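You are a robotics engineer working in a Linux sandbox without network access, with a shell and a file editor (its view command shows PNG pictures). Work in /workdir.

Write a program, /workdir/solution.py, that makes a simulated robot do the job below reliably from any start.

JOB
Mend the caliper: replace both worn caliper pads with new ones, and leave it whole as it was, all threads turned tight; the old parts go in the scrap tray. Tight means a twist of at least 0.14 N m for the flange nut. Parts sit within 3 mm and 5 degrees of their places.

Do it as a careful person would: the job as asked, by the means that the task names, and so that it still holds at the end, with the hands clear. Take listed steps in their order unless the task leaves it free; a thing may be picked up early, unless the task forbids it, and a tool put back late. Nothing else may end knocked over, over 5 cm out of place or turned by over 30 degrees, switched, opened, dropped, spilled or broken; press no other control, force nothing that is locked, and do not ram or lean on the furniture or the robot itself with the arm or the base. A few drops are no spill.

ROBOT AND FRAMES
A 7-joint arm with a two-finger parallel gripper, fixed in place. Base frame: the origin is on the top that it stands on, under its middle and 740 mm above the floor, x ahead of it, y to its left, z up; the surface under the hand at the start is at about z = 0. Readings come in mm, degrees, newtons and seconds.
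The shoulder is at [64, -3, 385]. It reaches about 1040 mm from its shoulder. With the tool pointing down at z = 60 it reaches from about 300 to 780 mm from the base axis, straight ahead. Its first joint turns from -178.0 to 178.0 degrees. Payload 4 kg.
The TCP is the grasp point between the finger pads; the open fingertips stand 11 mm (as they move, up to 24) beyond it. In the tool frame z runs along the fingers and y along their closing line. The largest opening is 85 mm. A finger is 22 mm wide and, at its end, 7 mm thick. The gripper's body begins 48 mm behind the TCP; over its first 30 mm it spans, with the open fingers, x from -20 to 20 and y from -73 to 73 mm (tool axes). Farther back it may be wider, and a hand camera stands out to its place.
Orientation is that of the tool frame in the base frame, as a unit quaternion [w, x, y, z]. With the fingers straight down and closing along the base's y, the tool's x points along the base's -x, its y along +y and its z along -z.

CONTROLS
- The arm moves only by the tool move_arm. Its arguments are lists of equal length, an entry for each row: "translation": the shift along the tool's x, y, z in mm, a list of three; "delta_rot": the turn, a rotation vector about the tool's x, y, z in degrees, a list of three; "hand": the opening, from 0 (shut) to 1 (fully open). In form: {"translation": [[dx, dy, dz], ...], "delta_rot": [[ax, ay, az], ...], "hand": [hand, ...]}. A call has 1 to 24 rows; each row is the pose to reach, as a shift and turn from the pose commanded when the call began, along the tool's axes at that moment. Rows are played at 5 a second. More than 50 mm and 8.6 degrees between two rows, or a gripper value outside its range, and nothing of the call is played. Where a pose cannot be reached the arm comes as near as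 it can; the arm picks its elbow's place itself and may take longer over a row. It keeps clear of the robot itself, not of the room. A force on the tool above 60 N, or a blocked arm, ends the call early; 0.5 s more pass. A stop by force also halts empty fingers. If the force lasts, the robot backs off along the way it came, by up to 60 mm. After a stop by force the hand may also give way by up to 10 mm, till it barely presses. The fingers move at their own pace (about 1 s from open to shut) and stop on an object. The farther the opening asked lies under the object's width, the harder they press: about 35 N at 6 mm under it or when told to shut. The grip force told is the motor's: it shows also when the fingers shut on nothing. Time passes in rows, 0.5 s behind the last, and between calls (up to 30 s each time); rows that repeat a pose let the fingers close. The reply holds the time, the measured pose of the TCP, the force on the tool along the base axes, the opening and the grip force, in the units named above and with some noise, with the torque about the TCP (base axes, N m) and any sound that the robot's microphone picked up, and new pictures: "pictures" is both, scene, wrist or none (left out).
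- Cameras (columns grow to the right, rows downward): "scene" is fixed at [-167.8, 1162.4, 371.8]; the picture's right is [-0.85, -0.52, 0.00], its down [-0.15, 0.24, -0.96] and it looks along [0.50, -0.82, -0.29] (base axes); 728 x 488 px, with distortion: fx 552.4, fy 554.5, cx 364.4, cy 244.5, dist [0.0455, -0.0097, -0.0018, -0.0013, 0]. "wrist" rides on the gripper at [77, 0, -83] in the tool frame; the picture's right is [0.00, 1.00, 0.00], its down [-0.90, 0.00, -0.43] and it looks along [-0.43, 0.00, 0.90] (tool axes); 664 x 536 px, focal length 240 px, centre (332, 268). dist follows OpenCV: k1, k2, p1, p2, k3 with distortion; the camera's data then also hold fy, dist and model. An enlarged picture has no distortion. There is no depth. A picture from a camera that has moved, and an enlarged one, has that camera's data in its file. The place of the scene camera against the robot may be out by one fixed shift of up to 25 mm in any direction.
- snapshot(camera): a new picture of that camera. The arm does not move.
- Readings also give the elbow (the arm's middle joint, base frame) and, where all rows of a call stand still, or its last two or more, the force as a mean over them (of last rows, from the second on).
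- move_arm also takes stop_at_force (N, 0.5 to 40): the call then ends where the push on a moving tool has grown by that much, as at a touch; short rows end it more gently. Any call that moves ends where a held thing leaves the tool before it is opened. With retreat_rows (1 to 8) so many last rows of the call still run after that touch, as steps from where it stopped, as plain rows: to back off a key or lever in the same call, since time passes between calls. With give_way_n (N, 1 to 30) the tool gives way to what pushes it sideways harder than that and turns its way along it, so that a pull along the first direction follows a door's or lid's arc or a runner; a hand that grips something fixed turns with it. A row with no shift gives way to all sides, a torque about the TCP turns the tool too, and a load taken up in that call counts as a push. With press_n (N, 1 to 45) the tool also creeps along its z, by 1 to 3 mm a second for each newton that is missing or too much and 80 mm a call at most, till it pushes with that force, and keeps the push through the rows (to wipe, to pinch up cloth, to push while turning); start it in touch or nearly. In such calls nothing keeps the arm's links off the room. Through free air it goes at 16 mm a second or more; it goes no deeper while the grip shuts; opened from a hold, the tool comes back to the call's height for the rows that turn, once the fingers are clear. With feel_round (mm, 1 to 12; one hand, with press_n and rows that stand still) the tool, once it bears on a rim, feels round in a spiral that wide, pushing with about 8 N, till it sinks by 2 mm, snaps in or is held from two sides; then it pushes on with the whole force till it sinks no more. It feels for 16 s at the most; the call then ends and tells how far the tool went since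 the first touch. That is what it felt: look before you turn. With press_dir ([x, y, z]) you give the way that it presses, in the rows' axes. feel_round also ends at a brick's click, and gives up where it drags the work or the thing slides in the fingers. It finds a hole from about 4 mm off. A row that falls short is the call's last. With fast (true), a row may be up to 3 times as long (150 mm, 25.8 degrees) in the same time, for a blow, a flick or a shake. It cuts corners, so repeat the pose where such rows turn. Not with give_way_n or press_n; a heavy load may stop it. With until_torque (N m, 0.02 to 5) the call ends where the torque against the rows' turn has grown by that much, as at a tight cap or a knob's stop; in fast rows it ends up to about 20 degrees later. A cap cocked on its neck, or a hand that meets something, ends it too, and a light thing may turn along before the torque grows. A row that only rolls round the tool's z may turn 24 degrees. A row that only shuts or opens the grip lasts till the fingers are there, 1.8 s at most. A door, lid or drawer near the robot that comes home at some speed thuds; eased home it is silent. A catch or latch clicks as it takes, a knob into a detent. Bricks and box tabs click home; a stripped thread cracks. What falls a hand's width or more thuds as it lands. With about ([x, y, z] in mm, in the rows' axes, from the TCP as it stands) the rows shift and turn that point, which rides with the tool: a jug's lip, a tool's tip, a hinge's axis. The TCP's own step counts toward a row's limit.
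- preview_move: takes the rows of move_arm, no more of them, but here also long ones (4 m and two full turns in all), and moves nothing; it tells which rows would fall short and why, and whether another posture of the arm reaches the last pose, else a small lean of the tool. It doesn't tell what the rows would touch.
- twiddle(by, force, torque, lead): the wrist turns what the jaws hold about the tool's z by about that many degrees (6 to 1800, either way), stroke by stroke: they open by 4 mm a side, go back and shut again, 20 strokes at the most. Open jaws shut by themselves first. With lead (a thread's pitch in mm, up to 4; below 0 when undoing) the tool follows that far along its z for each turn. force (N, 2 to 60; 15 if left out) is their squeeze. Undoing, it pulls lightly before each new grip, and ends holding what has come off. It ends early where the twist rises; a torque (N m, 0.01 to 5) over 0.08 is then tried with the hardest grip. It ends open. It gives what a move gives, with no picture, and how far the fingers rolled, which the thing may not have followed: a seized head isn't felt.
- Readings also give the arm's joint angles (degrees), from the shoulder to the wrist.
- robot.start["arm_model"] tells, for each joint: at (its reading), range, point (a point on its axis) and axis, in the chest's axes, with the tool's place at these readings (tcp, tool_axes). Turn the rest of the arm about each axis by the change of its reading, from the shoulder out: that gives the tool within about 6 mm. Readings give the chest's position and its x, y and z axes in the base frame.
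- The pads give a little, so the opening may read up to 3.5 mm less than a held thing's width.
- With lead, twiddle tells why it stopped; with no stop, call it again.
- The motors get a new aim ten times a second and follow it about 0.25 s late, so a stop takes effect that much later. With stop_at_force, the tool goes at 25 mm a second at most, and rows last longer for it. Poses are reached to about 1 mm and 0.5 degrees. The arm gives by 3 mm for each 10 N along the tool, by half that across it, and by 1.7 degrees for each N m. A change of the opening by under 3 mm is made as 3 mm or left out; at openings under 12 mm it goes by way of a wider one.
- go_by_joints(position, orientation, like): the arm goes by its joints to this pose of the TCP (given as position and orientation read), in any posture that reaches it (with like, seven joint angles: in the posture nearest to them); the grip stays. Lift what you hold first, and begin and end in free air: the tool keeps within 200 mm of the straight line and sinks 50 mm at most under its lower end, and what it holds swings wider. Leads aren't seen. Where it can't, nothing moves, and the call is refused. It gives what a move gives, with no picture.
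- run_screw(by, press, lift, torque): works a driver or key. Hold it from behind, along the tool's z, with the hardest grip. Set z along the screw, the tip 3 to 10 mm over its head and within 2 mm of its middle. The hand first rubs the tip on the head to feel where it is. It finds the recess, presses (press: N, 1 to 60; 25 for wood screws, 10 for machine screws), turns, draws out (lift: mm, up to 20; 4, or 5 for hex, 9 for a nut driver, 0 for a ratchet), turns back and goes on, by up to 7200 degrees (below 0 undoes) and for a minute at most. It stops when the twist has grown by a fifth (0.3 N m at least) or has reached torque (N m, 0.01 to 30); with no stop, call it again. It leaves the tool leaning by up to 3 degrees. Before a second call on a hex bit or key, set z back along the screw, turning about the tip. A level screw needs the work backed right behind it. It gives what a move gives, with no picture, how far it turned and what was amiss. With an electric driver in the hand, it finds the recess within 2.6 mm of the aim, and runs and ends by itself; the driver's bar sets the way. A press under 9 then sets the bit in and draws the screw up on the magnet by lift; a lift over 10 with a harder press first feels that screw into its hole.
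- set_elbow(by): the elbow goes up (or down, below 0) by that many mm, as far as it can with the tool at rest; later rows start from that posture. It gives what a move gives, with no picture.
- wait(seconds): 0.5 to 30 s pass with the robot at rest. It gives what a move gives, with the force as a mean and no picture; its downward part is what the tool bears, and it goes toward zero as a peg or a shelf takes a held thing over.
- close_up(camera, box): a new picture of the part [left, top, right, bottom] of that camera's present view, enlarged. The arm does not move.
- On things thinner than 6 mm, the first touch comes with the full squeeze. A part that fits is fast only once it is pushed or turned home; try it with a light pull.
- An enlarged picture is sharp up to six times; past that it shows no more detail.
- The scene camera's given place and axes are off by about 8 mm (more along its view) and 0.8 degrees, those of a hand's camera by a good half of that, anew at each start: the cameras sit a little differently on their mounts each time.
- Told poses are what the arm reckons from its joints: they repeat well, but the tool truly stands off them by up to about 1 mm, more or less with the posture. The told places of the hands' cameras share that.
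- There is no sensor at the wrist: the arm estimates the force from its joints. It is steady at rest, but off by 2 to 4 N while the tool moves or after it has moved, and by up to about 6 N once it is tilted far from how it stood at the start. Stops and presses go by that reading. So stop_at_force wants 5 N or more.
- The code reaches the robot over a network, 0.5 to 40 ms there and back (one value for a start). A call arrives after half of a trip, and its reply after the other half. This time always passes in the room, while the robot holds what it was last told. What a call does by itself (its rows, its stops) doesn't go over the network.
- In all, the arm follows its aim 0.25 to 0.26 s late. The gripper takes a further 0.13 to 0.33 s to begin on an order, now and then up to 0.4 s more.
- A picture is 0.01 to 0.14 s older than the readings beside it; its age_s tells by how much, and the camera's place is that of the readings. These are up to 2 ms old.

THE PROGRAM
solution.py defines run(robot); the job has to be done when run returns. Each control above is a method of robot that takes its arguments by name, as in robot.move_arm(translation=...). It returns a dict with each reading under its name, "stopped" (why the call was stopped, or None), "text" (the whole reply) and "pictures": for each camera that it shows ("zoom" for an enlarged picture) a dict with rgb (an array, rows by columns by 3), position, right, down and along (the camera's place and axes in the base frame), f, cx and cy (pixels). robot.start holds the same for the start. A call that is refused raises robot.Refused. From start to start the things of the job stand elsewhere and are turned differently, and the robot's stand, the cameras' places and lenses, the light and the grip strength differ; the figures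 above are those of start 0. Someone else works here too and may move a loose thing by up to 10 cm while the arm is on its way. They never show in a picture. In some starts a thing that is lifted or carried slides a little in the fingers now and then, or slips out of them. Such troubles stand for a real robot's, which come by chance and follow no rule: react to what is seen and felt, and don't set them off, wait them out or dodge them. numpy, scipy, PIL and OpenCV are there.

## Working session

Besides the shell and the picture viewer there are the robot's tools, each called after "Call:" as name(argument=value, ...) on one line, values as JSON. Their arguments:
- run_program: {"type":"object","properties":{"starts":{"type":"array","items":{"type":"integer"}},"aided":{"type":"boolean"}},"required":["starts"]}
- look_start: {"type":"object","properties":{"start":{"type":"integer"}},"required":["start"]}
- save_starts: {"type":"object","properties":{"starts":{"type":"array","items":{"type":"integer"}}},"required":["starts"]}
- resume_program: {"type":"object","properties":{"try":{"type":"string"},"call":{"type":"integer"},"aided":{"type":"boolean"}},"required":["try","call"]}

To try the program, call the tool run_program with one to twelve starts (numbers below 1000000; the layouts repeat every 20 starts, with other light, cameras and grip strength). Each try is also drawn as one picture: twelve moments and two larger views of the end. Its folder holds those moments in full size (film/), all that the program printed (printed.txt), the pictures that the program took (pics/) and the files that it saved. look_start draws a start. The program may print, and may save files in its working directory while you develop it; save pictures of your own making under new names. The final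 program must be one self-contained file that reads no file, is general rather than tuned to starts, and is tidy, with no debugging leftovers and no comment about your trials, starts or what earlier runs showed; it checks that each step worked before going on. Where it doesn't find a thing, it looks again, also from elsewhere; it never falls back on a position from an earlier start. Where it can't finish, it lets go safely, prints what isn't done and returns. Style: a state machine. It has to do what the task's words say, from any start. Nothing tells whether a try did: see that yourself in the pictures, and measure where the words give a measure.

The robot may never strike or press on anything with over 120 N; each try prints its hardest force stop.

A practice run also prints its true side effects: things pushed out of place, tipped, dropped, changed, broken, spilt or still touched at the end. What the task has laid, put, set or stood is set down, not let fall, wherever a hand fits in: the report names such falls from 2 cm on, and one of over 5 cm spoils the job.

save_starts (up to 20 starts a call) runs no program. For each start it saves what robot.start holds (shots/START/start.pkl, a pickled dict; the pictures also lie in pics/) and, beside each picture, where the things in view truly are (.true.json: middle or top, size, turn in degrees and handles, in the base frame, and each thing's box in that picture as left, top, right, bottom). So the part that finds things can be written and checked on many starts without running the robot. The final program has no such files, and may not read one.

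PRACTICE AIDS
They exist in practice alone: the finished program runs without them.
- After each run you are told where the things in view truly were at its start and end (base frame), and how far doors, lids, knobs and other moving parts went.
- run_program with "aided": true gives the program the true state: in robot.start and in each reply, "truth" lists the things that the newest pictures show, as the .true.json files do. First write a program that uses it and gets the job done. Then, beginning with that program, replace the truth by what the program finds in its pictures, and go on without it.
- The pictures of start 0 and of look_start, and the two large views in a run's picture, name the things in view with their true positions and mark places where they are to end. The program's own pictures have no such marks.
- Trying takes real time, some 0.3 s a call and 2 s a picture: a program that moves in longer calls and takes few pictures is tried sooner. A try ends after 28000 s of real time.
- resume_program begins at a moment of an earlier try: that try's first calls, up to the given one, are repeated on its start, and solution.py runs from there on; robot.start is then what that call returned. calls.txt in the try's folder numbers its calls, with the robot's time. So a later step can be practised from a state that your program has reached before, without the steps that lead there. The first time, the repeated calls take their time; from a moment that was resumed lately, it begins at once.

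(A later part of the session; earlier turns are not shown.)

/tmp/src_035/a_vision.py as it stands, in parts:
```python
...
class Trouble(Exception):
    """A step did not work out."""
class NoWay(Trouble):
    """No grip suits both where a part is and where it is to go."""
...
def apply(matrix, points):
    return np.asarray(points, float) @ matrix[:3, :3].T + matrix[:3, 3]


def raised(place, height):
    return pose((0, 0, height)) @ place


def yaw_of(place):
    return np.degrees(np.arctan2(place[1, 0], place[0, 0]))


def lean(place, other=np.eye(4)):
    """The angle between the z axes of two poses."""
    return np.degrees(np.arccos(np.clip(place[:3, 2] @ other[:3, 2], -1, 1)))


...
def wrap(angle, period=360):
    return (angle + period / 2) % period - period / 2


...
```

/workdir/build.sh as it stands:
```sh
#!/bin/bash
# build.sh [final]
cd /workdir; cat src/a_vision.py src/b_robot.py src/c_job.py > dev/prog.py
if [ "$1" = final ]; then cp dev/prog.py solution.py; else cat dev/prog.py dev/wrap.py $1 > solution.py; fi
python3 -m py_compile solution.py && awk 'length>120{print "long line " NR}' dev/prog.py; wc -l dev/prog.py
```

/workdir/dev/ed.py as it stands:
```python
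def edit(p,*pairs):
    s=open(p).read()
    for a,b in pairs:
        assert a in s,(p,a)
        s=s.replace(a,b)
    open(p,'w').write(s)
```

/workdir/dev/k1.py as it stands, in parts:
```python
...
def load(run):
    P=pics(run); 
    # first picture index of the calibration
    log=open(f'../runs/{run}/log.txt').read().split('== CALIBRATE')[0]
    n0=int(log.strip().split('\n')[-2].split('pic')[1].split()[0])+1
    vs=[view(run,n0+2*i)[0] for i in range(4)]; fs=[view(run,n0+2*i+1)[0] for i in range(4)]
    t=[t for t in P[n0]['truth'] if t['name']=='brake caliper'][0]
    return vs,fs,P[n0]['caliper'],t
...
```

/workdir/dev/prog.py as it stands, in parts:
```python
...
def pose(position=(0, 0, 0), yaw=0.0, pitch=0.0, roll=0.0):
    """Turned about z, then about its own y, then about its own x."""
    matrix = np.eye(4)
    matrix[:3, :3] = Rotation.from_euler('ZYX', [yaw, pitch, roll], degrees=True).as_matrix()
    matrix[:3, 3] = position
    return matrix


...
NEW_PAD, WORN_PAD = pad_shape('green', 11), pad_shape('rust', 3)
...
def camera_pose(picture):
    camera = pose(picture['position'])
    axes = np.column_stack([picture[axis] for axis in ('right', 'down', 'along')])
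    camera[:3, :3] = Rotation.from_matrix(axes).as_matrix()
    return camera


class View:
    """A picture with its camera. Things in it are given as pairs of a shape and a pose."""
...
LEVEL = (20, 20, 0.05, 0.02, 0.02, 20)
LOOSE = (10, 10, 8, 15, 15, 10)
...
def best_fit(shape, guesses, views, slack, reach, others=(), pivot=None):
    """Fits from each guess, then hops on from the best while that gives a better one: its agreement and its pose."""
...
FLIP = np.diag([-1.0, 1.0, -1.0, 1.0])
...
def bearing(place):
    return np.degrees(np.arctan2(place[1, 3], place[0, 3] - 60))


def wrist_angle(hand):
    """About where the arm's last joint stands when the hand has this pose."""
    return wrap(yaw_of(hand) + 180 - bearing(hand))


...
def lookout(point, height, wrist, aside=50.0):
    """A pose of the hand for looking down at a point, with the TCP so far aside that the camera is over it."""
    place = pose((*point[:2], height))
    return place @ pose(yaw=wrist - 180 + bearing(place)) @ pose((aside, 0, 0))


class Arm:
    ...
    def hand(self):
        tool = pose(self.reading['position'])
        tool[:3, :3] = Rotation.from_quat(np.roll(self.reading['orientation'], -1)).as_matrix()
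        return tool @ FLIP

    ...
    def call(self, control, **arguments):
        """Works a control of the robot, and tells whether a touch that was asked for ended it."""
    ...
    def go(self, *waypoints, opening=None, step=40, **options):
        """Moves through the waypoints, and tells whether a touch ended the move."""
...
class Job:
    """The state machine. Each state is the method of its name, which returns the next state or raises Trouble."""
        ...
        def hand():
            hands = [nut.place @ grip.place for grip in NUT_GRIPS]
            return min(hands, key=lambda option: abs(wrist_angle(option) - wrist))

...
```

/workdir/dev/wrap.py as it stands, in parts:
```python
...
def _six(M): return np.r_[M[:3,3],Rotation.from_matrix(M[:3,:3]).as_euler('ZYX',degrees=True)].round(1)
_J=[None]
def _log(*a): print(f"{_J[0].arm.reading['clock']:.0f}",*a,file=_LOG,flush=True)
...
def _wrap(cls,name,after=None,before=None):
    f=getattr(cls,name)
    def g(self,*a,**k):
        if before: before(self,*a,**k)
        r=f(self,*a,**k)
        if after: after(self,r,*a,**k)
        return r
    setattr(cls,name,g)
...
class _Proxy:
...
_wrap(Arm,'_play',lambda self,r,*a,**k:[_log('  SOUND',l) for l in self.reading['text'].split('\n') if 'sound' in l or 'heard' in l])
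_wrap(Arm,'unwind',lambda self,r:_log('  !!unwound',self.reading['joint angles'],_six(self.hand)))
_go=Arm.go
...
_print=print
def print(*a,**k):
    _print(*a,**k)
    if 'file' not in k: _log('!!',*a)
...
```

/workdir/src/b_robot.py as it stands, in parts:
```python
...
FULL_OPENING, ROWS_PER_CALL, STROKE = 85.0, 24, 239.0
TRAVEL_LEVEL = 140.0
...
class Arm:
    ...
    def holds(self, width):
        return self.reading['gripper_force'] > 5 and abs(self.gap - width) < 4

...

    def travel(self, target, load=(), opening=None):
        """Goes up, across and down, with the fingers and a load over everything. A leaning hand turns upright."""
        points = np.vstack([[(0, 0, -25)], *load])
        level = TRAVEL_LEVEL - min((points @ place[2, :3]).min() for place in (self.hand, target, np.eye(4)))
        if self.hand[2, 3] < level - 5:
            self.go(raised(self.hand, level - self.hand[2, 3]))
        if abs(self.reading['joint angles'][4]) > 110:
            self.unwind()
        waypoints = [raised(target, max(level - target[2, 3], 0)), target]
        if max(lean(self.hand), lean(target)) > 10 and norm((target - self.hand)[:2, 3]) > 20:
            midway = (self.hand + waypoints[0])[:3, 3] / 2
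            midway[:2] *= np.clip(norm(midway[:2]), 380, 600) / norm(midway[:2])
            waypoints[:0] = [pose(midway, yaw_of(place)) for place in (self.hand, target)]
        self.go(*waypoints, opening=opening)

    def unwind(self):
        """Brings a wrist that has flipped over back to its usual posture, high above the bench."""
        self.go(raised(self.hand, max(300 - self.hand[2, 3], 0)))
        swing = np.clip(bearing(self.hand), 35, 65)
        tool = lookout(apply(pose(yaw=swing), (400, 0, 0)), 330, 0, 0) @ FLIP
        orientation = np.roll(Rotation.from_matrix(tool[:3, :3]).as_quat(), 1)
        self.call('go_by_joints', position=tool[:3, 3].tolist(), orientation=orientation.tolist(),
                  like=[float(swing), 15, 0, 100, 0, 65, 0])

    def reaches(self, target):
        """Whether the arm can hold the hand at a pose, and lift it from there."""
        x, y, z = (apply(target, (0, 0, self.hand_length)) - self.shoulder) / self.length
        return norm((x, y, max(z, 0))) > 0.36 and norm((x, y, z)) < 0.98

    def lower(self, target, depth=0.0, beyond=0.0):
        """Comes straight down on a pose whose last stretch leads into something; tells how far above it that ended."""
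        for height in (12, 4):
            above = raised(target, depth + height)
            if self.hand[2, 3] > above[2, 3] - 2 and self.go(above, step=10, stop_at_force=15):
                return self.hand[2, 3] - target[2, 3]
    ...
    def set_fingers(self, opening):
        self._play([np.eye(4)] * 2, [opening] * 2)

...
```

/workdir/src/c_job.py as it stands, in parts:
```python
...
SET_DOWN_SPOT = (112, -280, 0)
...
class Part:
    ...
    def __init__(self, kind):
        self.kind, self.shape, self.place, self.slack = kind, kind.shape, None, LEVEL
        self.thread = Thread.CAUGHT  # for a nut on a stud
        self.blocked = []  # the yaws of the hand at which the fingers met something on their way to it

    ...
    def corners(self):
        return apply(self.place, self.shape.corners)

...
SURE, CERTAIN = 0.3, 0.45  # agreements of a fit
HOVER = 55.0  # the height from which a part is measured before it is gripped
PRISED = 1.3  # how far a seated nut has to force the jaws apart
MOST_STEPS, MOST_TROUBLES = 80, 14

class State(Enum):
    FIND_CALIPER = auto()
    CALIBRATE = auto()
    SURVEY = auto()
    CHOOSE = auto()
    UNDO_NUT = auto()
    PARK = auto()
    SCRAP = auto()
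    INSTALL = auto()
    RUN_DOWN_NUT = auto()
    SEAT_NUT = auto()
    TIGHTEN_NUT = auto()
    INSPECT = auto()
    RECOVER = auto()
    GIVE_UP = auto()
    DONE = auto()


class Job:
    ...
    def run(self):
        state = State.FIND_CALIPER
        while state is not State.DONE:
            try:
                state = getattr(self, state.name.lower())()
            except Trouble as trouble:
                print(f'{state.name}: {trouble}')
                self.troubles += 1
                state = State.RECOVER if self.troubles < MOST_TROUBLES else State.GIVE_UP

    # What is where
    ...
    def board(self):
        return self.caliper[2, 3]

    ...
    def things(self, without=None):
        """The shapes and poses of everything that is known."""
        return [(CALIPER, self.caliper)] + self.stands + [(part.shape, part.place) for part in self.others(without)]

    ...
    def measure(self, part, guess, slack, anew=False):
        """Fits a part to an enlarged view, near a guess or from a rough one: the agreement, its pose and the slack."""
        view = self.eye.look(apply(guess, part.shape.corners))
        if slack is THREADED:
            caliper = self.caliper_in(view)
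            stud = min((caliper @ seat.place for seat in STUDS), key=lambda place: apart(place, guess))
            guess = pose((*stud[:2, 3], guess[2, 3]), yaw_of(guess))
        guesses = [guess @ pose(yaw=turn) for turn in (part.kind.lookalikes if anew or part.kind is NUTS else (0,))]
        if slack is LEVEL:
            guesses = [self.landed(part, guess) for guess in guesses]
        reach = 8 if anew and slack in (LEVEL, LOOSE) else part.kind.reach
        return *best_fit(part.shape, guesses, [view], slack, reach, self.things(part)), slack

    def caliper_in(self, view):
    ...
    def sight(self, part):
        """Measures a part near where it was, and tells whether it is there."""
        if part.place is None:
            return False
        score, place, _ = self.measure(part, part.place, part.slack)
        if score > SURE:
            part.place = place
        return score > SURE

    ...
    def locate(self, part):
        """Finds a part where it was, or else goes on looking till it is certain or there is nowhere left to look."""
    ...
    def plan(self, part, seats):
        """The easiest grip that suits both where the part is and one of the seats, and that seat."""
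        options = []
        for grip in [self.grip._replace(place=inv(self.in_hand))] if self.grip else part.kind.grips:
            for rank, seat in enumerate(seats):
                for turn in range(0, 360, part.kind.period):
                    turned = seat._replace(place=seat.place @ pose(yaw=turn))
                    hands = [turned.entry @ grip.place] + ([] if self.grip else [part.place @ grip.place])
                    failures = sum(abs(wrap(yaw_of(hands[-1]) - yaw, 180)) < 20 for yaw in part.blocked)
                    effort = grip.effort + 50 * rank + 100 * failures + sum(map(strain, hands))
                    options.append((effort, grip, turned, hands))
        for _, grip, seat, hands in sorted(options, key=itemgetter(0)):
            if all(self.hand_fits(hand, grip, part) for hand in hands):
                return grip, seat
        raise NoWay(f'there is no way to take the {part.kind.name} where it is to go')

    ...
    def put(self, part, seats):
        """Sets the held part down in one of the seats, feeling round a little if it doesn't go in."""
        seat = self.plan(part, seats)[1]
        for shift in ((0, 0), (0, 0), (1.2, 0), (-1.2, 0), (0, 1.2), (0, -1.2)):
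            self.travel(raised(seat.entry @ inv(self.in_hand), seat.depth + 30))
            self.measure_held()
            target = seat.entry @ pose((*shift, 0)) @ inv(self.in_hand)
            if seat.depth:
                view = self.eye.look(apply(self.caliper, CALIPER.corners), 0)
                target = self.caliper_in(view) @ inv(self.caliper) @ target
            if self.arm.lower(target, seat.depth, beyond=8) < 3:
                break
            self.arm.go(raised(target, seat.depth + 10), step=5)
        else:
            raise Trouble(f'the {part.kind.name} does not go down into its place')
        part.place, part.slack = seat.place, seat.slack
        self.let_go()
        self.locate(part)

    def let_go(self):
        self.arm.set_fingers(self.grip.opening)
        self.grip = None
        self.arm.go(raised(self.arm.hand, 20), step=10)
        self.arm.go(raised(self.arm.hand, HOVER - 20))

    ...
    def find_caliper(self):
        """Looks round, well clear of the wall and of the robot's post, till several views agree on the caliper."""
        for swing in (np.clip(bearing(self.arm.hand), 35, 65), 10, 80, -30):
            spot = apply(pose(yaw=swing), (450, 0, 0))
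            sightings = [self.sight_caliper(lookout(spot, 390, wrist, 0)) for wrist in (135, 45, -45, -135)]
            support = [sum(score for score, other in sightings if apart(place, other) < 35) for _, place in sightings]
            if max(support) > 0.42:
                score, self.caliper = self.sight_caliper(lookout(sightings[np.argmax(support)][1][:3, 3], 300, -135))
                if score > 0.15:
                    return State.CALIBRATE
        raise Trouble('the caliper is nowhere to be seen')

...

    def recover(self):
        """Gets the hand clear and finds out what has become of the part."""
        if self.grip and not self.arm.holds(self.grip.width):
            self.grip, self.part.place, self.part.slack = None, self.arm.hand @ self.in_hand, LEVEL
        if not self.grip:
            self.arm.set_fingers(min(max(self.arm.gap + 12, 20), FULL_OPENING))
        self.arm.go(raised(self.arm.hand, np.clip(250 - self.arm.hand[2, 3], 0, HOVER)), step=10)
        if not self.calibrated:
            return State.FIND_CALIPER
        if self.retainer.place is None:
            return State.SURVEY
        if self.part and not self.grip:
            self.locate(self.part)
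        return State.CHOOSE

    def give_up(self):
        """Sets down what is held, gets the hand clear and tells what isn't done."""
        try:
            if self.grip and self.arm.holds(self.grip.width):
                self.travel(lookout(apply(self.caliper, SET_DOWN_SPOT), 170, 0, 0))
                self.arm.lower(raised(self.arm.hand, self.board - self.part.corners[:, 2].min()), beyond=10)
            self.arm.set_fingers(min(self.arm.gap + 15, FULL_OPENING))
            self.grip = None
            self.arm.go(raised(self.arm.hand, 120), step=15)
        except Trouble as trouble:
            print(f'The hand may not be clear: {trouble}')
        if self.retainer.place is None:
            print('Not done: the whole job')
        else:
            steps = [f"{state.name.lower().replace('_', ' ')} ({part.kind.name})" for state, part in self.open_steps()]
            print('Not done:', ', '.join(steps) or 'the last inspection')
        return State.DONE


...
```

```bash
cd /workdir; sed -n 1,22p src/a_vision.py; sed -n 160,248p src/a_vision.py; sed -n 330,480p src/a_vision.py; cat dev/ed.py
```

```text
"""Mends the brake caliper: nuts off, retainer off, worn pads to the scrap tray, new pads in, all back and tight.

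Things are found by their colours and outlines in the hand camera's pictures, and measured by fitting their shapes
to the edges there. Lengths are in mm and angles in degrees. A pose is a 4 x 4 matrix in the base frame. The hand's
frame is the tool's turned over: its fingers point along -z and close along y, and the camera rides on its -x side.
"""
from enum import Enum, auto
from functools import lru_cache
from itertools import islice
from operator import itemgetter
from typing import NamedTuple

import cv2
import numpy as np
from numpy.linalg import inv, norm
from scipy.ndimage import maximum_filter
from scipy.signal import correlate
from scipy.spatial import ConvexHull
from scipy.spatial.transform import Rotation


class Trouble(Exception):
STUD_Y, THREAD_TRAVEL, THREAD_PITCH = 70.0, 9.0, 1.5
SLOT_X, SLOT_Z, RETAINER_Z, NUT_Z = 20.4, 28.0, 79.0, 87.0
NUT_FLATS, RETAINER_WIDTH, TAB_WIDTH, PAD_THICKNESS, PAD_HEIGHT = 17.0, 22.0, 28.0, 5.0, 44.0


def caliper_shape():
    solids = [Solid(prism(oblong(-59.8, 59.8, -99.8, 99.8), 0, 9.3), 'blue', 3),
              Solid(prism(oblong(-5.8, 5.8, -46.7, 46.7), 30, 69.4), 'grey'),
              Solid(prism(polygon(5, 6, (32, -42)), 70, 93))]
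    for s in (-1, 1):
        wall = [(23.2, 9), (23.2, 69.6), (24.8, 74), (38.1, 74), (44, 65.8), (44, 9)]
        end = [(57.5, 9), (57.5, 73.9), (80, 73.9), (86, 65.8), (86, 9)]
        stud = (0, s * STUD_Y)
        solids += [Solid(prism(np.multiply(wall, (s, 1)), -56.6, 56.6, axis=1), 'grey', 3),
                   Solid(prism(np.multiply(end, (s, 1)), -35.6, 35.6, axis=0), 'grey', 3),
                   Solid(prism(oblong(-16.7, 16.7, s * 49.4, s * 55.8), 30, 73.5), 'grey'),
                   Solid(prism(polygon(10.1, 24, stud), 70, RETAINER_Z), 'grey'),
                   Solid([*prism(polygon(4.9, 16, stud), 75, 101), *prism(polygon(4.1, 16, stud), 76, 101.8)], 'grey')]
        solids += [Solid(prism(polygon(23, 12, (y, 44)), s * 40, s * 58, axis=0), spacing=6) for y in (-26, 26)]
    return Shape(*solids)


def pad_shape(colour, lining):
    """The frame lies in the middle of the backing's lower edge, with the lining toward +x."""
    return Shape(Solid(prism(oblong(-55, 55, 0, 44, 3.9), -2.5, 2.5, axis=0), colour),
                 Solid(prism(oblong(-14, 14, 35, 66, 3), -2.5, 2.5, axis=0), colour),
                 Solid(prism(oblong(-48, 48, 1, 43, 3), 0, 2.5 + lining, axis=0), 'grey'))


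def tray_shape():
    """The frame lies under the tray's middle."""
    walls = [oblong(s * 82, s * 85, -82, 82) for s in (-1, 1)] + [oblong(-77, 77, s * 87, s * 90) for s in (-1, 1)]
    return Shape(Solid(prism(oblong(-84, 84, -89, 89, 6), 0, TRAY_FLOOR), 'red', 5),
                 *[Solid(prism(wall, 1, 30), 'red', 5) for wall in walls])


CALIPER, TRAY = caliper_shape(), tray_shape()
NEW_PAD, WORN_PAD = pad_shape('green', 11), pad_shape('rust', 3)
STAND = Shape(*[Solid(prism(oblong(x, x + 5, -40, 40), 0, 14), spacing=10) for x in (-8.5, 14.5)])
RETAINER = Shape(Solid(prism(oblong(-11.1, 11.1, -83, 83, 5.1), 1, 8), 'yellow'),
                 Solid(prism(oblong(-13, 13, -42, 42), -6, -1), spacing=6),
                 bores=[(0, s * STUD_Y, 8, 5.2) for s in (-1, 1)])
NUT = Shape(Solid(prism(polygon(9.8, 6), 0.5, 10.8), 'steel', 1.2), Solid(prism(polygon(10.8), 0, 1.7), 'steel', 1.5),
            bores=[(0, 0, 10.8, 5.2)])
FINGER = Shape(*[Solid(prism(oblong(-11, 11, 0, 37, 2.5), low, high, axis=1), 'grey', 1)
                 for low, high in ((0, 1.45), (1.6, 6.7))])


def tip_depth(gap):
    """How far the fingertips stand beyond the TCP; they swing on links."""
    return np.sqrt(57.15 ** 2 - (gap / 2 - 5.8) ** 2) - 32.85


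@lru_cache(maxsize=None)
def hand_shape(gap):
    """The room that the fingers, their links, the body and the camera take up."""
    side, tip = gap / 2, -tip_depth(gap)
    solids = [Solid(prism(oblong(-38, 38, -42, 42, 14), 74, 220), spacing=8),
              Solid(prism(oblong(-20, 20, -30, 30), 48, 80), spacing=8)]
    for s in (-1, 1):
        finger = [(side + 3, tip + 8), (side + 13, tip + 8), (side + 26, tip + 36), (side + 3, tip + 40)]
        links = [(side + 2, tip + 34), (side + 20, tip + 30), (52 + side / 2, 50), (52 + side / 2, 78), (4, 62)]
        solids += [Solid(prism(oblong(-11, 11, s * (side - 1), s * (side + 7)), tip, tip + 37), spacing=3),
                   Solid(prism(np.multiply(finger, (s, 1)), -9, 9, axis=0), spacing=4),
                   Solid(prism(np.multiply(links, (s, 1)), -20, 20, axis=0), spacing=6)]
    return Shape(*solids)


CAMERA_HOUSING = Shape(Solid(prism(oblong(-105, -35, -25, 25), 70, 125), spacing=8))
BOARD = Shape(Solid(prism(oblong(-110, 170, -360, 360), -100, 0), spacing=100),
              Solid(prism(oblong(-900, 900, -900, 900), -100, -BOARD_TOP), spacing=300))
LEAFLET = Shape(Solid(prism([(192, -12), (325, 260), (400, -12)], -210, 210, axis=1), spacing=50))


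# ------------------------------------------------------------------------------------------------------- pictures

# Each colour is a stretch in the plane of log(red / green) and log(blue / green): its two ends and its breadth.
COLOURS = {
    'grey': ((-0.03, 0.04), (0.01, -0.03), 0.06),
    'steel': ((-0.05, 0.06), (0.02, -0.06), 0.06),
    'blue': ((-0.06, 0.08), (-0.25, 0.30), 0.06),
    'wood': ((0.06, -0.12), (0.12, -0.23), 0.06),
    'rust': ((0.19, -0.18), (0.24, -0.29), 0.07),
    'red': ((0.33, -0.02), (0.80, -0.03), 0.10),
    'green': ((-0.21, -0.21), (-0.56, -0.23), 0.14),
    'yellow': ((0.00, -0.46), (0.18, -1.20), 0.14),
}
SHINY = ('rust', 'yellow')

    return pose(spots[spot], yaws[turn])


def likely_places(view, shape, postures, frame):
    """Where a shape in one of some postures has its upper edges on a view's edges, round a frame: the best first."""
    pitch, colour = max(np.ptp(shape.corners, axis=0).max() / 55, 1.5), shape.solids[0].colour
    grid = np.mgrid[-200:200:pitch, -420:420:pitch, :1][..., 0].transpose(1, 2, 0)
    shown = view.shows(apply(frame, grid.reshape(-1, 3))).reshape(grid.shape[:2])

    @lru_cache(maxsize=None)
    def edges_at(height):
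        """The edges near the shape's colour, as seen on a level: complex numbers at twice their angle."""
        rgb = view.sample(view.project(apply(raised(frame, height), grid)))
        slopes = np.tensordot((1, 1j), np.gradient(np.log(rgb + 20), axis=(0, 1)), axes=1)
        near = cv2.dilate(likenesses(rgb, np.full(len(rgb), colour)), np.ones((5, 5)))
        edges = np.square(slopes).sum(axis=2) / (np.square(np.abs(slopes)).sum(axis=2) + 0.01)
        return np.complex64(edges * shown * (0.2 + 0.8 * near))

    best, owner = np.zeros(shown.shape), np.zeros(shown.shape, int)
    for index, posture in enumerate(postures):
        points = apply(posture, shape.edges[:, 0])
        tangent, first, second = (shape.edges[:, 1:] @ posture[:3, :3].T).transpose(1, 0, 2)
        upper, levels, score = (first[:, 2] > 0.9) != (second[:, 2] > 0.9), 4 * np.round(points[:, 2] / 4), 0
        for height in np.unique(levels[upper]):
            here, stencil = upper & (levels == height), np.zeros((91, 91), np.complex64)
            cells = np.round(points[here, :2] / pitch).astype(int) + 45
            np.add.at(stencil, tuple(cells.T), -np.square(tangent[here, :2] @ (1, 1j)))
            score = score + correlate(edges_at(height), stencil, 'same', 'fft').real / upper.sum()
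        owner[score > best], best = index, np.maximum(best, score)
    peaks = sorted(zip(*np.nonzero((best == maximum_filter(best, 7)) & (best > 0.15))), key=lambda cell: -best[cell])
    return [frame @ pose(grid[cell]) @ postures[owner[cell]] for cell in peaks]


# -------------------------------------------------------------------------------------------------------- fitting

class Trace:
    """The edges of a picture that lie within reach of the visible edges of a shape."""

    def __init__(self, view, shape, place, reach, others=()):
        points = apply(place, shape.edges[:, 0])
        tangent, first, second = (shape.edges[:, 1:] @ place[:3, :3].T).transpose(1, 0, 2)
        sight = view.camera[:3, 3] - points
        sight /= norm(sight, axis=1, keepdims=True)
        facing = np.stack([(first * sight).sum(axis=1), (second * sight).sum(axis=1)])
        outline = facing.min(axis=0) < 0.02
        keep = (facing.max(axis=0) > 0.06) & (outline | ((first * second).sum(axis=1) < 0.85))
        keep &= np.abs((tangent * sight).sum(axis=1)) < 0.95
        keep[keep] = view.shows(points[keep], others, (shape, place))
        across = np.cross(tangent[keep], sight[keep])
        outward = np.copysign(1, (across * (first + second)[keep]).sum(axis=1, keepdims=True))
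        self.points, self.outline = points[keep], outline[keep]
        self.across = across * outward / norm(across, axis=1, keepdims=True)
        self.offsets = self.strengths = self.pixel = np.zeros((0, 1))
        if keep.any():
            self._search(view, shape.edge_colours[keep], reach)

    def _search(self, view, colours, reach):
        """Finds the steps in colour across each edge point, and weighs them by the colours on their two sides."""
        pixels = view.project(self.points)
        stride = (view.project(self.points + 0.1 * self.across) - pixels) / 0.1
        self.pixel = 1 / norm(stride, axis=1, keepdims=True)
        rung, ladder = np.maximum(reach / 10, 0.7 * self.pixel), np.arange(-14, 15)
        rgb = view.sample(pixels[:, None] + (rung * ladder)[..., None] * stride[:, None])
        contrast = norm(rgb[:, 2:] - rgb[:, :-2], axis=2) / (norm(rgb[:, 2:] + rgb[:, :-2], axis=2) / 2 + 60)
        before, here, after = contrast[:, 1:-3], contrast[:, 2:-2], contrast[:, 3:-1]
        peak = (here > before) & (here >= after)
        self.offsets = rung * (ladder[3:-3] + peak * (after - before) / np.maximum(2 * here - before - after, 1e-6) / 2)
        match = likenesses(rgb, colours)
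        inside, outside = match[:, :-6], match[:, 6:]
        gate = np.where(self.outline[:, None], inside * (1 - 0.6 * outside), 0.4 * inside * outside)
        self.strengths = peak * gate * here ** 2 / (here ** 2 + 0.06 ** 2)

    def rates(self, frame):
        """How far each point moves across its edge for a twist that is given in this frame."""
        points, across = apply(inv(frame), self.points), self.across @ frame[:3, :3]
        return np.hstack([across, np.radians(np.cross(points, across))])

    def pull(self, moved, width):
        """Where the picture's edges draw each point once it has moved so far, and how strongly."""
        width = np.maximum(width, 0.7 * self.pixel)
        near = self.strengths * np.exp(-0.5 * ((self.offsets - moved[:, None]) / width) ** 2)
        total = near.sum(axis=1)
        return (near * self.offsets).sum(axis=1) / (total + 1e-9), total / (total + 0.15)


def settle(terms, slack, so_far, reach):
    """The twist that brings traces, each with its rates, onto the edges; slack is how far it is likely to go."""
    stiffness, twist = 1 / np.square(slack), np.zeros(len(slack))
    for width in np.geomspace(reach / 2, reach / 5, 6):
        matrix, vector = np.diag(stiffness), -stiffness * so_far
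        for trace, rates in terms:
            offsets, weights = trace.pull(rates @ twist, width)
            matrix += rates.T @ (rates * weights[:, None])
            vector += rates.T @ (weights * offsets)
        twist = np.linalg.solve(matrix, vector)
    return twist


# How far a thing is likely to be from a guess: along x, y and z, and about them.
LEVEL = (20, 20, 0.05, 0.02, 0.02, 20)
LOOSE = (10, 10, 8, 15, 15, 10)
SEATED = (2.5, 2.5, 2.5, 0.5, 0.5, 1)
CLAMPED = (2, 2, 0.15, 0.02, 0.02, 0.5)
THREADED = (0.2, 0.2, 5, 0.02, 0.02, 20)
GRIPPED = (4, 0.3, 4, 0.4, 8, 0.4)
PINCHED = (1.2, 0.3, 4, 0.4, 3, 0.4)


def upright(shape, place):
    """A level frame in the middle of a thing, with y along it."""
    return pose(apply(place, shape.middle), yaw_of(place @ pose(yaw=90)) - 90)


def fit(shape, place, views, slack, reach, others=(), pivot=None):
    """Moves a shape from a guess onto the edges in the views, about its middle or about a pivot."""
    pivot, so_far = upright(shape, place) if pivot is None else pivot, np.zeros(6)
    for stage in [r for r in (16, 8, 4, 4, 2, 2, 1, 1) if r <= reach]:
        traces = [Trace(view, shape, place, stage, others) for view in views]
        twist = settle([(trace, trace.rates(pivot)) for trace in traces], slack, so_far, stage)
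        place, pivot = pivot @ nudge(twist) @ inv(pivot) @ place, pivot @ pose(twist[:3])
        so_far += twist
    return place


def agreement(shape, place, views, others=()):
    """How well the views show a thing at a pose, from 0 to 1: by its edges and by its colours."""
    edges, colours = [], []
    for view in views:
        trace = Trace(view, shape, place, 1, others)
        edges += list(trace.pull(np.zeros(len(trace.points)), 0.5)[1])
        points, wanted = view.faces(shape, place, others)
        if len(points):
            colours += list(likenesses(view.sample(view.project(points)), wanted))
    return np.sum(edges) / max(len(edges), 40) * np.sum(colours) / max(len(colours), 10)


def best_fit(shape, guesses, views, slack, reach, others=(), pivot=None):
    """Fits from each guess, then hops on from the best while that gives a better one: its agreement and its pose."""
    strides = np.diag([2 * reach] * 3 + list(slack[3:]))[np.array(slack) >= 3]
    score, best = 0.0, guesses[0]
    for _ in range(6):
        places = [fit(shape, guess, views, slack, reach, others, pivot) for guess in guesses]
        scores = [agreement(shape, place, views, others) for place in places]
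        if max(scores, default=0) <= 1.05 * score:
            break
        score, best = max(scores), places[np.argmax(scores)]
        frame = upright(shape, best) if pivot is None else pivot
        guesses = [frame @ nudge(way * stride) @ inv(frame) @ best for stride in strides for way in (-1, 1)]
    return score, best


def edit(p,*pairs):
    s=open(p).read()
    for a,b in pairs:
        assert a in s,(p,a)
        s=s.replace(a,b)
    open(p,'w').write(s)
```

```bash
cd /workdir; sed -n 266,312p src/a_vision.py; cat runs/037_start1019/pics/250_zoom.json; cat > dev/t13.py <<'E'
import json,time,sys
sys.path.insert(0,'/workdir/dev')
from prog import *
from PIL import Image
np.set_printoptions(suppress=True,precision=1,linewidth=200)
def six(M): return np.r_[M[:3,3],Rotation.from_matrix(M[:3,:3]).as_euler('ZYX',degrees=True)].round(1)
D='/workdir/runs/037_start1019/pics/'
first=np.array(Image.open(D+'001_wrist.png').convert('RGB')); h,w=first.shape[:2]
g=first[h-36:h-6,w//2-60:w//2+60].mean(axis=(0,1)); white=g/g.mean()
told=inv(pose(json.load(open(D+'001_wrist.json'))['position']))
def view(n,gap=18):
    j=json.load(open(D+f'{n}_zoom.json')); j['rgb']=np.array(Image.open(D+f'{n}_zoom.png').convert('RGB'))
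    cam=camera_pose(j)
    R=np.array([[0,1,0],[-.9,0,-.43],[-.43,0,.9]]).T; T=np.eye(4); T[:3,:3]=R/norm(R,axis=0); T[:3,3]=(77,0,-83)
    return View(j,cam,white,cam@inv(FLIP@T),gap)
for n in (237,248,250,259,308,311):
    v=view(n)
    for yaw in (0,):
        g=pose((310-5,250 if n==237 else 275,12.5),0)
        best=max((best_fit(NEW_PAD,[pose((x,y,12.5),a)],[v],LEVEL,8) for x in (305,315) for y in (250,280) for a in (0,-15,15)),key=itemgetter(0))
        t=time.time(); lo=best_fit(NEW_PAD,[best[1]],[v],LOOSE,8); 
        print(n,'LEVEL',round(best[0],2),six(best[1]),'LOOSE',round(lo[0],2),six(lo[1]),round(time.time()-t,1))
E
python3 dev/t13.py
```

```text
def camera_pose(picture):
    camera = pose(picture['position'])
    axes = np.column_stack([picture[axis] for axis in ('right', 'down', 'along')])
    camera[:3, :3] = Rotation.from_matrix(axes).as_matrix()
    return camera


class View:
    """A picture with its camera. Things in it are given as pairs of a shape and a pose."""

    def __init__(self, picture, camera, white, hand=None, gap=None):
        self.image = cv2.GaussianBlur(np.float32(picture['rgb'] * max(white) / white).clip(0, 255), (0, 0), 0.7)
        self.focal, self.centre = picture['f'], np.array([picture['cx'], picture['cy']]) - 0.5
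        self.camera, self.hand, self.gap = camera, hand, gap

    def project(self, points):
        local = apply(inv(self.camera), points)
        return local[..., :2] / local[..., 2:].clip(1) * self.focal + self.centre

    def sample(self, pixels):
        grid = np.float32(pixels).reshape(len(pixels), -1, 2)
        found = cv2.remap(self.image, grid, None, cv2.INTER_LINEAR, borderMode=cv2.BORDER_REPLICATE)
        return found.reshape(pixels.shape[:-1] + (3,))

    def shows(self, points, others=(), own=None):
        """Which points are in the picture, and not behind the hand, other things or the thing they belong to."""
        pixels = self.project(points)
        shown = ((pixels > 3) & (pixels < np.array(self.image.shape[1::-1]) - 4)).all(axis=1)
        screens = [(*thing, 0.3) for thing in others] + ([(*own, -0.05)] if own else [])
        if self.hand is not None and not (own and own[0] is FINGER):
            screens.append((hand_shape(round(self.gap)), self.hand, -0.4))
        for shape, place, margin in screens:
            local, eye = apply(inv(place), points), apply(inv(place), self.camera[:3, 3])
            for solid in shape.solids:
                shown[shown] = ~solid.hides(local[shown], eye, margin)
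        return shown

    def faces(self, shape, place, others=()):
        """The points of a thing's faces that can be seen, with the colours that they should have."""
        points, normals = apply(place, shape.faces[:, 0]), shape.faces[:, 1] @ place[:3, :3].T
        sight = self.camera[:3, 3] - points
        keep = (normals * sight).sum(axis=1) > 0.15 * norm(sight, axis=1)
        keep[keep] = self.shows(points[keep], others, (shape, place))
        return points[keep], shape.face_colours[keep]

{"position": [321.1, 198.0, 224.5], "right": [-0.9691, -0.2467, 0.0018], "down": [-0.2231, 0.8797, 0.42], "along": [-0.1052, 0.4066, -0.9075], "f": 738.3, "cx": 370.5, "cy": 317.3, "age_s": 0.039}237 LEVEL 0.67 [308.  252.   12.5   0.3   0.    0. ] LOOSE 0.72 [307.9 245.5  22.1   0.2  -0.   -0.4] 0.3
248 LEVEL 0.39 [305.  272.3  12.5  14.5  -0.    0. ] LOOSE 0.57 [308.8 266.4  32.1  14.8  -0.3   0.1] 0.3
250 LEVEL 0.47 [304.3 280.2  12.5  15.1  -0.    0. ] LOOSE 0.74 [307.7 264.6  35.7  14.7   0.   -0.6] 0.3
259 LEVEL 0.48 [301.4 277.1  12.5  15.3  -0.    0. ] LOOSE 0.75 [305.7 263.3  33.9  15.4  -0.1  -1. ] 0.3
308 LEVEL 0.26 [284.3 274.5  12.5  12.2   0.   -0. ] LOOSE 0.57 [310.8 271.8  30.6  15.1  -1.8   0.3] 0.8
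311 LEVEL 0.27 [287.9 276.1  12.5  12.3  -0.   -0. ] LOOSE 0.56 [311.  271.9  30.8  15.2  -1.5   0.2] 0.8
```

```bash
cd /workdir; sed -n 22,72p src/a_vision.py; cat > dev/x7.py <<'E'
def run(robot):
    job=Job(_Proxy(robot)); _J[0]=job; arm=job.arm
    def say(t): _print(t,f"{arm.reading['clock']:.1f}",_six(arm.hand)[:4].round(),np.round(arm.reading['joint angles']).astype(int),np.round(arm.reading['elbow']).astype(int))
    def attempt(t,f):
        try: f(); say(t)
        except Trouble as e: say(t+' FAILED '+str(e)[:70])
    def swing(target):
        tool=target@FLIP
        arm.call('go_by_joints',position=tool[:3,3].tolist(),orientation=np.roll(Rotation.from_matrix(tool[:3,:3]).as_quat(),1).tolist(),like=[float(bearing(target))-10,30,-15,100,0,55,float(wrist_angle(target))])
    say('start')
    h=arm.hand.copy(); h[:2,3]*=600/norm(h[:2,3])
    attempt('out',lambda:arm.go(h))
    attempt('round',lambda:arm.go(pose(yaw=60-bearing(h))@h))
    spot=apply(pose(yaw=65),(450,0,0))
    for w in (135,-135,135): attempt(f'w{w}',lambda:swing(lookout(spot,390,w,0)))
    for w in (135,-160,160): attempt(f'w{w}',lambda:swing(lookout((200,330),230,w,0)))
E
./build.sh dev/x7.py
```

```text
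class Trouble(Exception):
    """A step did not work out."""


class NoWay(Trouble):
    """No grip suits both where a part is and where it is to go."""


# ---------------------------------------------------------------------------------------------------------- poses

def pose(position=(0, 0, 0), yaw=0.0, pitch=0.0, roll=0.0):
    """Turned about z, then about its own y, then about its own x."""
    matrix = np.eye(4)
    matrix[:3, :3] = Rotation.from_euler('ZYX', [yaw, pitch, roll], degrees=True).as_matrix()
    matrix[:3, 3] = position
    return matrix


def nudge(twist):
    """The pose of a shift and a small turn, given as a rotation vector."""
    matrix = pose(twist[:3])
    matrix[:3, :3] = Rotation.from_rotvec(twist[3:], degrees=True).as_matrix()
    return matrix


def apply(matrix, points):
    return np.asarray(points, float) @ matrix[:3, :3].T + matrix[:3, 3]


def raised(place, height):
    return pose((0, 0, height)) @ place


def yaw_of(place):
    return np.degrees(np.arctan2(place[1, 0], place[0, 0]))


def lean(place, other=np.eye(4)):
    """The angle between the z axes of two poses."""
    return np.degrees(np.arccos(np.clip(place[:3, 2] @ other[:3, 2], -1, 1)))


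def apart(place, other):
    return norm(place[:3, 3] - other[:3, 3])


def wrap(angle, period=360):
    return (angle + period / 2) % period - period / 2


# --------------------------------------------------------------------------------------------------------- shapes
1331 dev/prog.py
```

Call:
run_program(starts=[1018,1011,8], aided=true)

```text
start 1018: the program ran to its end; ended at 69 s after 9 calls; force stops 0; side effects: none; picture: runs/044_start1018/film.png
truly, at the start (base frame, mm): pad retainer middle [275.0, 480.0, 92.0], turned -90.0 degrees; new caliper pad middle [236.0, 250.0, 45.0], turned -90.0 degrees; new caliper pad middle [311.0, 250.0, 45.0], turned -90.0 degrees; flange nut middle [275.0, 550.0, 104.0], turned -90.0 degrees; flange nut middle [275.0, 410.0, 104.0], turned -90.0 degrees; worn caliper pad middle [256.0, 480.0, 73.0], turned -90.0 degrees; worn caliper pad middle [294.0, 480.0, 73.0], turned 90.0 degrees; scrap top [275.0, 730.0, 16.0], turned -90.0 degrees; brake caliper middle [275.0, 480.0, 63.0], turned -90.0 degrees
truly, at the end (base frame, mm): pad retainer middle [275.0, 480.0, 92.0], turned -90.0 degrees; new caliper pad middle [236.0, 250.0, 45.0], turned -90.0 degrees; new caliper pad middle [311.0, 250.0, 45.0], turned -90.0 degrees; flange nut middle [275.0, 550.0, 104.0], turned -90.0 degrees; flange nut middle [275.0, 410.0, 104.0], turned -90.0 degrees; worn caliper pad middle [256.0, 480.0, 73.0], turned -90.0 degrees; worn caliper pad middle [294.0, 480.0, 73.0], turned 90.0 degrees; scrap top [275.0, 730.0, 16.0], turned -90.0 degrees; brake caliper middle [275.0, 480.0, 63.0], turned -90.0 degrees; caliper board middle [305.0, 480.0, 13.0], turned -90.0 degrees; blue shorts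 middle [295.0, -24.0, 33.0], its own corners (two of the hem, then the upper outer ends) [[287.0, -76.0, 1.0], [404.0, -71.0, 1.0], [418.0, 37.0, 3.0], [269.0, 64.0, 3.0]], the middle of its top edge [374.0, -8.0, 1.0], 18% lying open; caliper leaflet middle [580.0, 480.0, 133.0], turned -90.0 degrees
start 0.0 [-25. 487. 323.   0.] [96 29 -6 83  3 68 77] [ 45 205 752]
out 1.4 [-31. 599. 323.   0.] [96 45 -7 55  5 81 79] [ 36 296 683]
round 4.2 [350. 487. 324. -39.] [61 39  3 66 -2 75 84] [194 226 714]
w135 7.5 [190. 408. 390.  28.] [ 71  17  -1  89   0  74 135] [106 118 786]
w-135 21.8 [190. 408. 390. 118.] [  69   17   -5   89    2   74 -136] [110 115 786]
w135 36.1 [190. 407. 390.  27.] [ 72  17   0  89   0  74 135] [105 117 786]
w135 38.4 [200. 330. 230.  22.] [ 47  24 -26 117  15  43 120] [180 119 770]
w-160 53.0 [200. 330. 230.  87.] [  71   21    6  118   -3   41 -157] [115 143 777]
w160 68.8 [200. 330. 230.  47.] [ 47  24 -26 117  15  42 144] [179 119 771]

start 1011: the program ran to its end; ended at 68 s after 9 calls; force stops 0; side effects: none; picture: runs/044_start1011/film.png
truly, at the start (base frame, mm): pad retainer middle [275.0, 480.0, 92.0], turned -90.0 degrees; new caliper pad middle [235.0, 250.0, 45.0], turned -90.0 degrees; new caliper pad middle [310.0, 250.0, 45.0], turned -90.0 degrees; flange nut middle [275.0, 550.0, 104.0], turned -90.0 degrees; flange nut middle [275.0, 410.0, 104.0], turned -90.0 degrees; worn caliper pad middle [256.0, 480.0, 73.0], turned -90.0 degrees; worn caliper pad middle [294.0, 480.0, 73.0], turned 90.0 degrees; scrap top [275.0, 730.0, 16.0], turned -90.0 degrees; brake caliper middle [275.0, 480.0, 63.0], turned -90.0 degrees; caliper board middle [305.0, 480.0, 13.0], turned -90.0 degrees
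truly, at the end (base frame, mm): pad retainer middle [275.0, 480.0, 92.0], turned -90.0 degrees; new caliper pad middle [235.0, 250.0, 45.0], turned -90.0 degrees; new caliper pad middle [310.0, 250.0, 45.0], turned -90.0 degrees; flange nut middle [275.0, 550.0, 104.0], turned -90.0 degrees; flange nut middle [275.0, 410.0, 104.0], turned -90.0 degrees; worn caliper pad middle [256.0, 480.0, 73.0], turned -90.0 degrees; worn caliper pad middle [294.0, 480.0, 73.0], turned 90.0 degrees; scrap top [275.0, 730.0, 16.0], turned -90.0 degrees; brake caliper middle [275.0, 480.0, 63.0], turned -90.0 degrees; caliper board middle [305.0, 480.0, 13.0], turned -90.0 degrees; blue shorts middle [295.0, -24.0, 33.0], its own corners (two of the hem, then the upper outer ends) [[287.0, -76.0, 1.0], [404.0, -71.0, 1.0], [418.0, 37.0, 3.0], [269.0, 64.0, 3.0]], the middle of its top edge [374.0, -7.0, 1.0], 18% lying open; caliper leaflet middle [577.0, 487.0, 133.0], turned -89.0 degrees
start 0.0 [ 46. 457. 340.   0.] [88 24 -5 89  2 67 86] [ 70 169 770]
out 1.6 [ 60. 597. 339.   0.] [88 43 -5 55  4 82 88] [ 77 287 692]
round 4.0 [351. 487. 340. -30.] [60 38  3 64 -2 78 93] [193 222 717]
w135 6.9 [190. 408. 390.  27.] [ 72  17  -1  89   0  74 135] [105 118 786]
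w-135 21.2 [190. 408. 390. 118.] [  68   18   -5   88    2   74 -136] [112 117 786]
w135 35.5 [191. 408. 390.  27.] [ 71  18  -1  88   0  74 135] [106 118 786]
w135 37.8 [201. 330. 230.  22.] [ 47  24 -26 117  15  42 120] [178 119 771]
w-160 52.4 [200. 330. 230.  87.] [  70   21    5  118   -3   41 -157] [116 142 777]
w160 68.3 [200. 330. 230.  47.] [ 47  24 -26 117  16  42 144] [178 119 771]

start 8: the program ran to its end; ended at 70 s after 9 calls; force stops 0; side effects: none; picture: runs/044_start8/film.png
truly, at the start (base frame, mm): pad retainer middle [275.0, 530.0, 92.0], turned -90.0 degrees; new caliper pad middle [235.0, 300.0, 45.0], turned -90.0 degrees; new caliper pad middle [310.0, 300.0, 45.0], turned -90.0 degrees; flange nut middle [275.0, 600.0, 104.0], turned -90.0 degrees; flange nut middle [275.0, 460.0, 104.0], turned -90.0 degrees; worn caliper pad middle [256.0, 530.0, 73.0], turned -90.0 degrees; worn caliper pad middle [294.0, 530.0, 73.0], turned 90.0 degrees; scrap top [275.0, 780.0, 16.0], turned -90.0 degrees
truly, at the end (base frame, mm): pad retainer middle [275.0, 530.0, 92.0], turned -90.0 degrees; new caliper pad middle [235.0, 300.0, 45.0], turned -90.0 degrees; new caliper pad middle [310.0, 300.0, 45.0], turned -90.0 degrees; flange nut middle [275.0, 600.0, 104.0], turned -90.0 degrees; flange nut middle [275.0, 460.0, 104.0], turned -90.0 degrees; worn caliper pad middle [256.0, 530.0, 73.0], turned -90.0 degrees; worn caliper pad middle [294.0, 530.0, 73.0], turned 90.0 degrees; scrap top [275.0, 780.0, 16.0], turned -90.0 degrees; brake caliper middle [275.0, 530.0, 63.0], turned -90.0 degrees; caliper board middle [305.0, 530.0, 13.0], turned -90.0 degrees; blue shorts middle [295.0, 26.0, 33.0],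 its own corners (two of the hem, then the upper outer ends) [[287.0, -26.0, 1.0], [404.0, -21.0, 1.0], [418.0, 87.0, 3.0], [269.0, 114.0, 3.0]], the middle of its top edge [374.0, 43.0, 1.0], 18% lying open; caliper leaflet middle [579.0, 530.0, 133.0], turned -90.0 degrees
start 0.0 [-76. 454. 384.   0.] [ 98  24 -13  80   6  76  68] [ 42 172 769]
out 1.6 [-100.  592.  384.    0.] [101  46 -12  42   9  92  71] [  9 297 679]
round 4.8 [349. 488. 384. -45.] [59 37 -1 58  1 85 75] [196 214 721]
w135 8.5 [190. 408. 390.  27.] [ 71  17  -1  89   0  74 135] [106 118 786]
w-135 22.9 [190. 408. 390. 117.] [  69   18   -4   89    1   74 -136] [110 116 786]
w135 37.2 [190. 408. 390.  27.] [ 71  18  -1  89   0  74 135] [105 118 786]
w135 39.5 [200. 330. 230.  22.] [ 47  24 -26 117  15  42 119] [179 118 771]
w-160 54.2 [200. 330. 230.  87.] [  71   21    5  118   -3   41 -157] [116 143 777]
w160 70.1 [200. 330. 230.  47.] [ 47  24 -26 117  16  42 144] [178 119 771]
```

```bash
cd /workdir; rm -rf /tmp/src_037; cp -r src /tmp/src_037; cat > /tmp/e.py <<'E'
import sys; sys.path.insert(0,'/workdir/dev')
from ed import edit
s=open('/workdir/src/b_robot.py').read()
a=s.index('    def travel(self'); b=s.index('    def reaches(self')
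s=s[:a]+'''    def travel(self, target, load=(), opening=None):
        """Goes up, across and down, with the fingers and a load over everything. Midway it may change its posture."""
        points = np.vstack([[(0, 0, -25)], *load])
        level = TRAVEL_LEVEL - min((points @ place[2, :3]).min() for place in (self.hand, target, np.eye(4)))
        if self.hand[2, 3] < level - 5:
            self.go(raised(self.hand, level - self.hand[2, 3]))
        above, joints = raised(target, max(level - target[2, 3], 0)), self.reading['joint angles']
        flipped = abs(joints[4]) > 110
        if max(lean(self.hand), lean(target)) > 10:
            change = norm((target - self.hand)[:2, 3]) > 20
        else:
            change = flipped or not -60 < joints[2] < 30 or abs(wrist_angle(target) - wrist_angle(self.hand)) > 60
        if change:
            midway = (self.hand + above)[:3, 3] / 2 + (0, 0, 40)
            midway[:2] *= np.clip(norm(midway[:2]), 380, 600) / norm(midway[:2])
            self.go(raised(self.hand, 60) if flipped else pose(midway, yaw_of(self.hand)))
            self.swing(pose(midway, yaw_of(target)))
        self.go(above, target, opening=opening)

    def swing(self, target):
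        """Goes by the joints to a pose in free air, with the wrist unflipped and the elbow away from the post."""
        tool = target @ FLIP
        orientation = np.roll(Rotation.from_matrix(tool[:3, :3]).as_quat(), 1)
        self.call('go_by_joints', position=tool[:3, 3].tolist(), orientation=orientation.tolist(),
                  like=[float(bearing(target)) - 10, 30, -15, 100, 0, 55, float(wrist_angle(target))])

    def round_post(self):
        """Brings a hand that is far round to the left forward at arm's length, so that the elbow clears the post."""
        if bearing(self.hand) > 72:
            outward = self.hand
            outward[:2, 3] *= 600 / norm(outward[:2, 3])
            self.go(outward, pose(yaw=62 - bearing(outward)) @ outward)

'''+s[b:]
open('/workdir/src/b_robot.py','w').write(s)
edit('/workdir/src/a_vision.py',('from enum import Enum, auto\n','from contextlib import suppress\nfrom enum import Enum, auto\n'),
 ('"""No grip suits both where a part is and where it is to go."""','"""A part can\'t be brought where it is to go with any grip, or with the one that it is held in."""'))
edit('/workdir/src/c_job.py',
("        self.blocked = []  #","        self.upset = False  # after a mishap it may rest on top of something, or lean\n        self.blocked = []  #"),
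("MOST_STEPS, MOST_TROUBLES = 80, 14","MOST_STEPS, MOST_TROUBLES = 100, 25"),
("    RECOVER = auto()\n","    SET_DOWN = auto()\n    RECOVER = auto()\n"),
("""                state = State.RECOVER if self.troubles < MOST_TROUBLES else State.GIVE_UP
""","""                if self.troubles >= MOST_TROUBLES:
                    state = State.GIVE_UP
                else:
                    state = State.SET_DOWN if self.grip and isinstance(trouble, NoWay) else State.RECOVER
"""),
("""        return *best_fit(part.shape, guesses, [view], slack, reach, self.things(part)), slack
""","""        score, place = best_fit(part.shape, guesses, [view], slack, reach, self.things(part))
        if part.upset and slack is LEVEL:
            perched = best_fit(part.shape, [place], [view], LOOSE, 8, self.things(part))
            if perched[0] > score + 0.1:
                return *perched, LOOSE
        return score, place, slack
"""),
("""        score, place, _ = self.measure(part, part.place, part.slack)
        if score > SURE:
            part.place = place
""","""        score, place, slack = self.measure(part, part.place, part.slack)
        if score > SURE:
            part.place, part.slack = place, slack
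"""),
("50 * rank + 100 * failures","50 * rank + 150 * failures"),
("""            raise Trouble(f'the {part.kind.name} does not go down into its place')
        part.place, part.slack = seat.place, seat.slack
""","""            raise NoWay(f'the {part.kind.name} does not go down into its place')
        part.place, part.slack, part.upset = seat.place, seat.slack, False
"""),
("""    def let_go(self):
""","""    def lay_aside(self):
        \"\"\"Lowers the held part as it hangs on a free spot of the board.\"\"\"
        self.travel(lookout(apply(self.caliper, SET_DOWN_SPOT), 170, 0, 0))
        self.arm.lower(raised(self.arm.hand, self.board - self.part.corners[:, 2].min()), beyond=10)
        self.part.place, self.part.slack = self.arm.hand @ self.in_hand, LEVEL
        self.let_go()

    def let_go(self):
"""),
("""        for swing in (np.clip(bearing(self.arm.hand), 35, 65), 10, 80, -30):
            spot = apply(pose(yaw=swing), (450, 0, 0))
""","""        self.arm.round_post()
        for direction in (np.clip(bearing(self.arm.hand), 35, 60), 60, 10, -30):
            spot = apply(pose(yaw=direction), (450, 0, 0))
"""),
("""    def recover(self):
        \"\"\"Gets the hand clear and finds out what has become of the part.\"\"\"
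        if self.grip and not self.arm.holds(self.grip.width):
            self.grip, self.part.place, self.part.slack = None, self.arm.hand @ self.in_hand, LEVEL
        if not self.grip:
            self.arm.set_fingers(min(max(self.arm.gap + 12, 20), FULL_OPENING))
        self.arm.go(raised(self.arm.hand, np.clip(250 - self.arm.hand[2, 3], 0, HOVER)), step=10)
""","""    def set_down(self):
        \"\"\"Gets a part that is held badly out of the hand, so that it can be taken anew.\"\"\"
        self.lay_aside()
        return State.RECOVER

    def recover(self):
        \"\"\"Gets the hand clear, or the arm into an easier posture, and finds out what has become of the part.\"\"\"
        if self.grip and not self.arm.holds(self.grip.width):
            self.grip, self.part.place, self.part.slack = None, self.arm.hand @ self.in_hand, LEVEL
        if not self.grip:
            self.arm.set_fingers(min(max(self.arm.gap + 12, 20), FULL_OPENING))
        load = apply(self.in_hand, self.part.shape.corners) if self.grip else [(0, 0, -25)]
        if apply(self.arm.hand, load)[:, 2].min() < TRAVEL_LEVEL - 10:
            self.arm.go(raised(self.arm.hand, HOVER), step=10)
        else:
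            with suppress(Trouble):
                self.arm.swing(self.arm.hand)
"""),
("""        if self.part and not self.grip:
            self.locate(self.part)
""","""        if self.part and not self.grip:
            self.part.upset = True
            self.locate(self.part)
"""),
("""                self.travel(lookout(apply(self.caliper, SET_DOWN_SPOT), 170, 0, 0))
                self.arm.lower(raised(self.arm.hand, self.board - self.part.corners[:, 2].min()), beyond=10)
            self.arm.set_fingers(min(self.arm.gap + 15, FULL_OPENING))
            self.grip = None
""","""                self.lay_aside()
            self.arm.set_fingers(min(self.arm.gap + 15, FULL_OPENING))
            self.grip = None
"""))
edit('/workdir/dev/wrap.py',("_wrap(Arm,'unwind',lambda self,r:_log('  !!unwound',self.reading['joint angles'],_six(self.hand)))","_wrap(Arm,'swing',lambda self,r,t:_log('  swung',np.round(self.reading['joint angles']).astype(int),_six(self.hand)[:4].round()),before=lambda self,t:_log('  swing from',np.round(self.reading['joint angles']).astype(int),np.round(self.reading['elbow']).astype(int)))"))
E
python3 /tmp/e.py; ./build.sh
```

```text
1369 dev/prog.py
```

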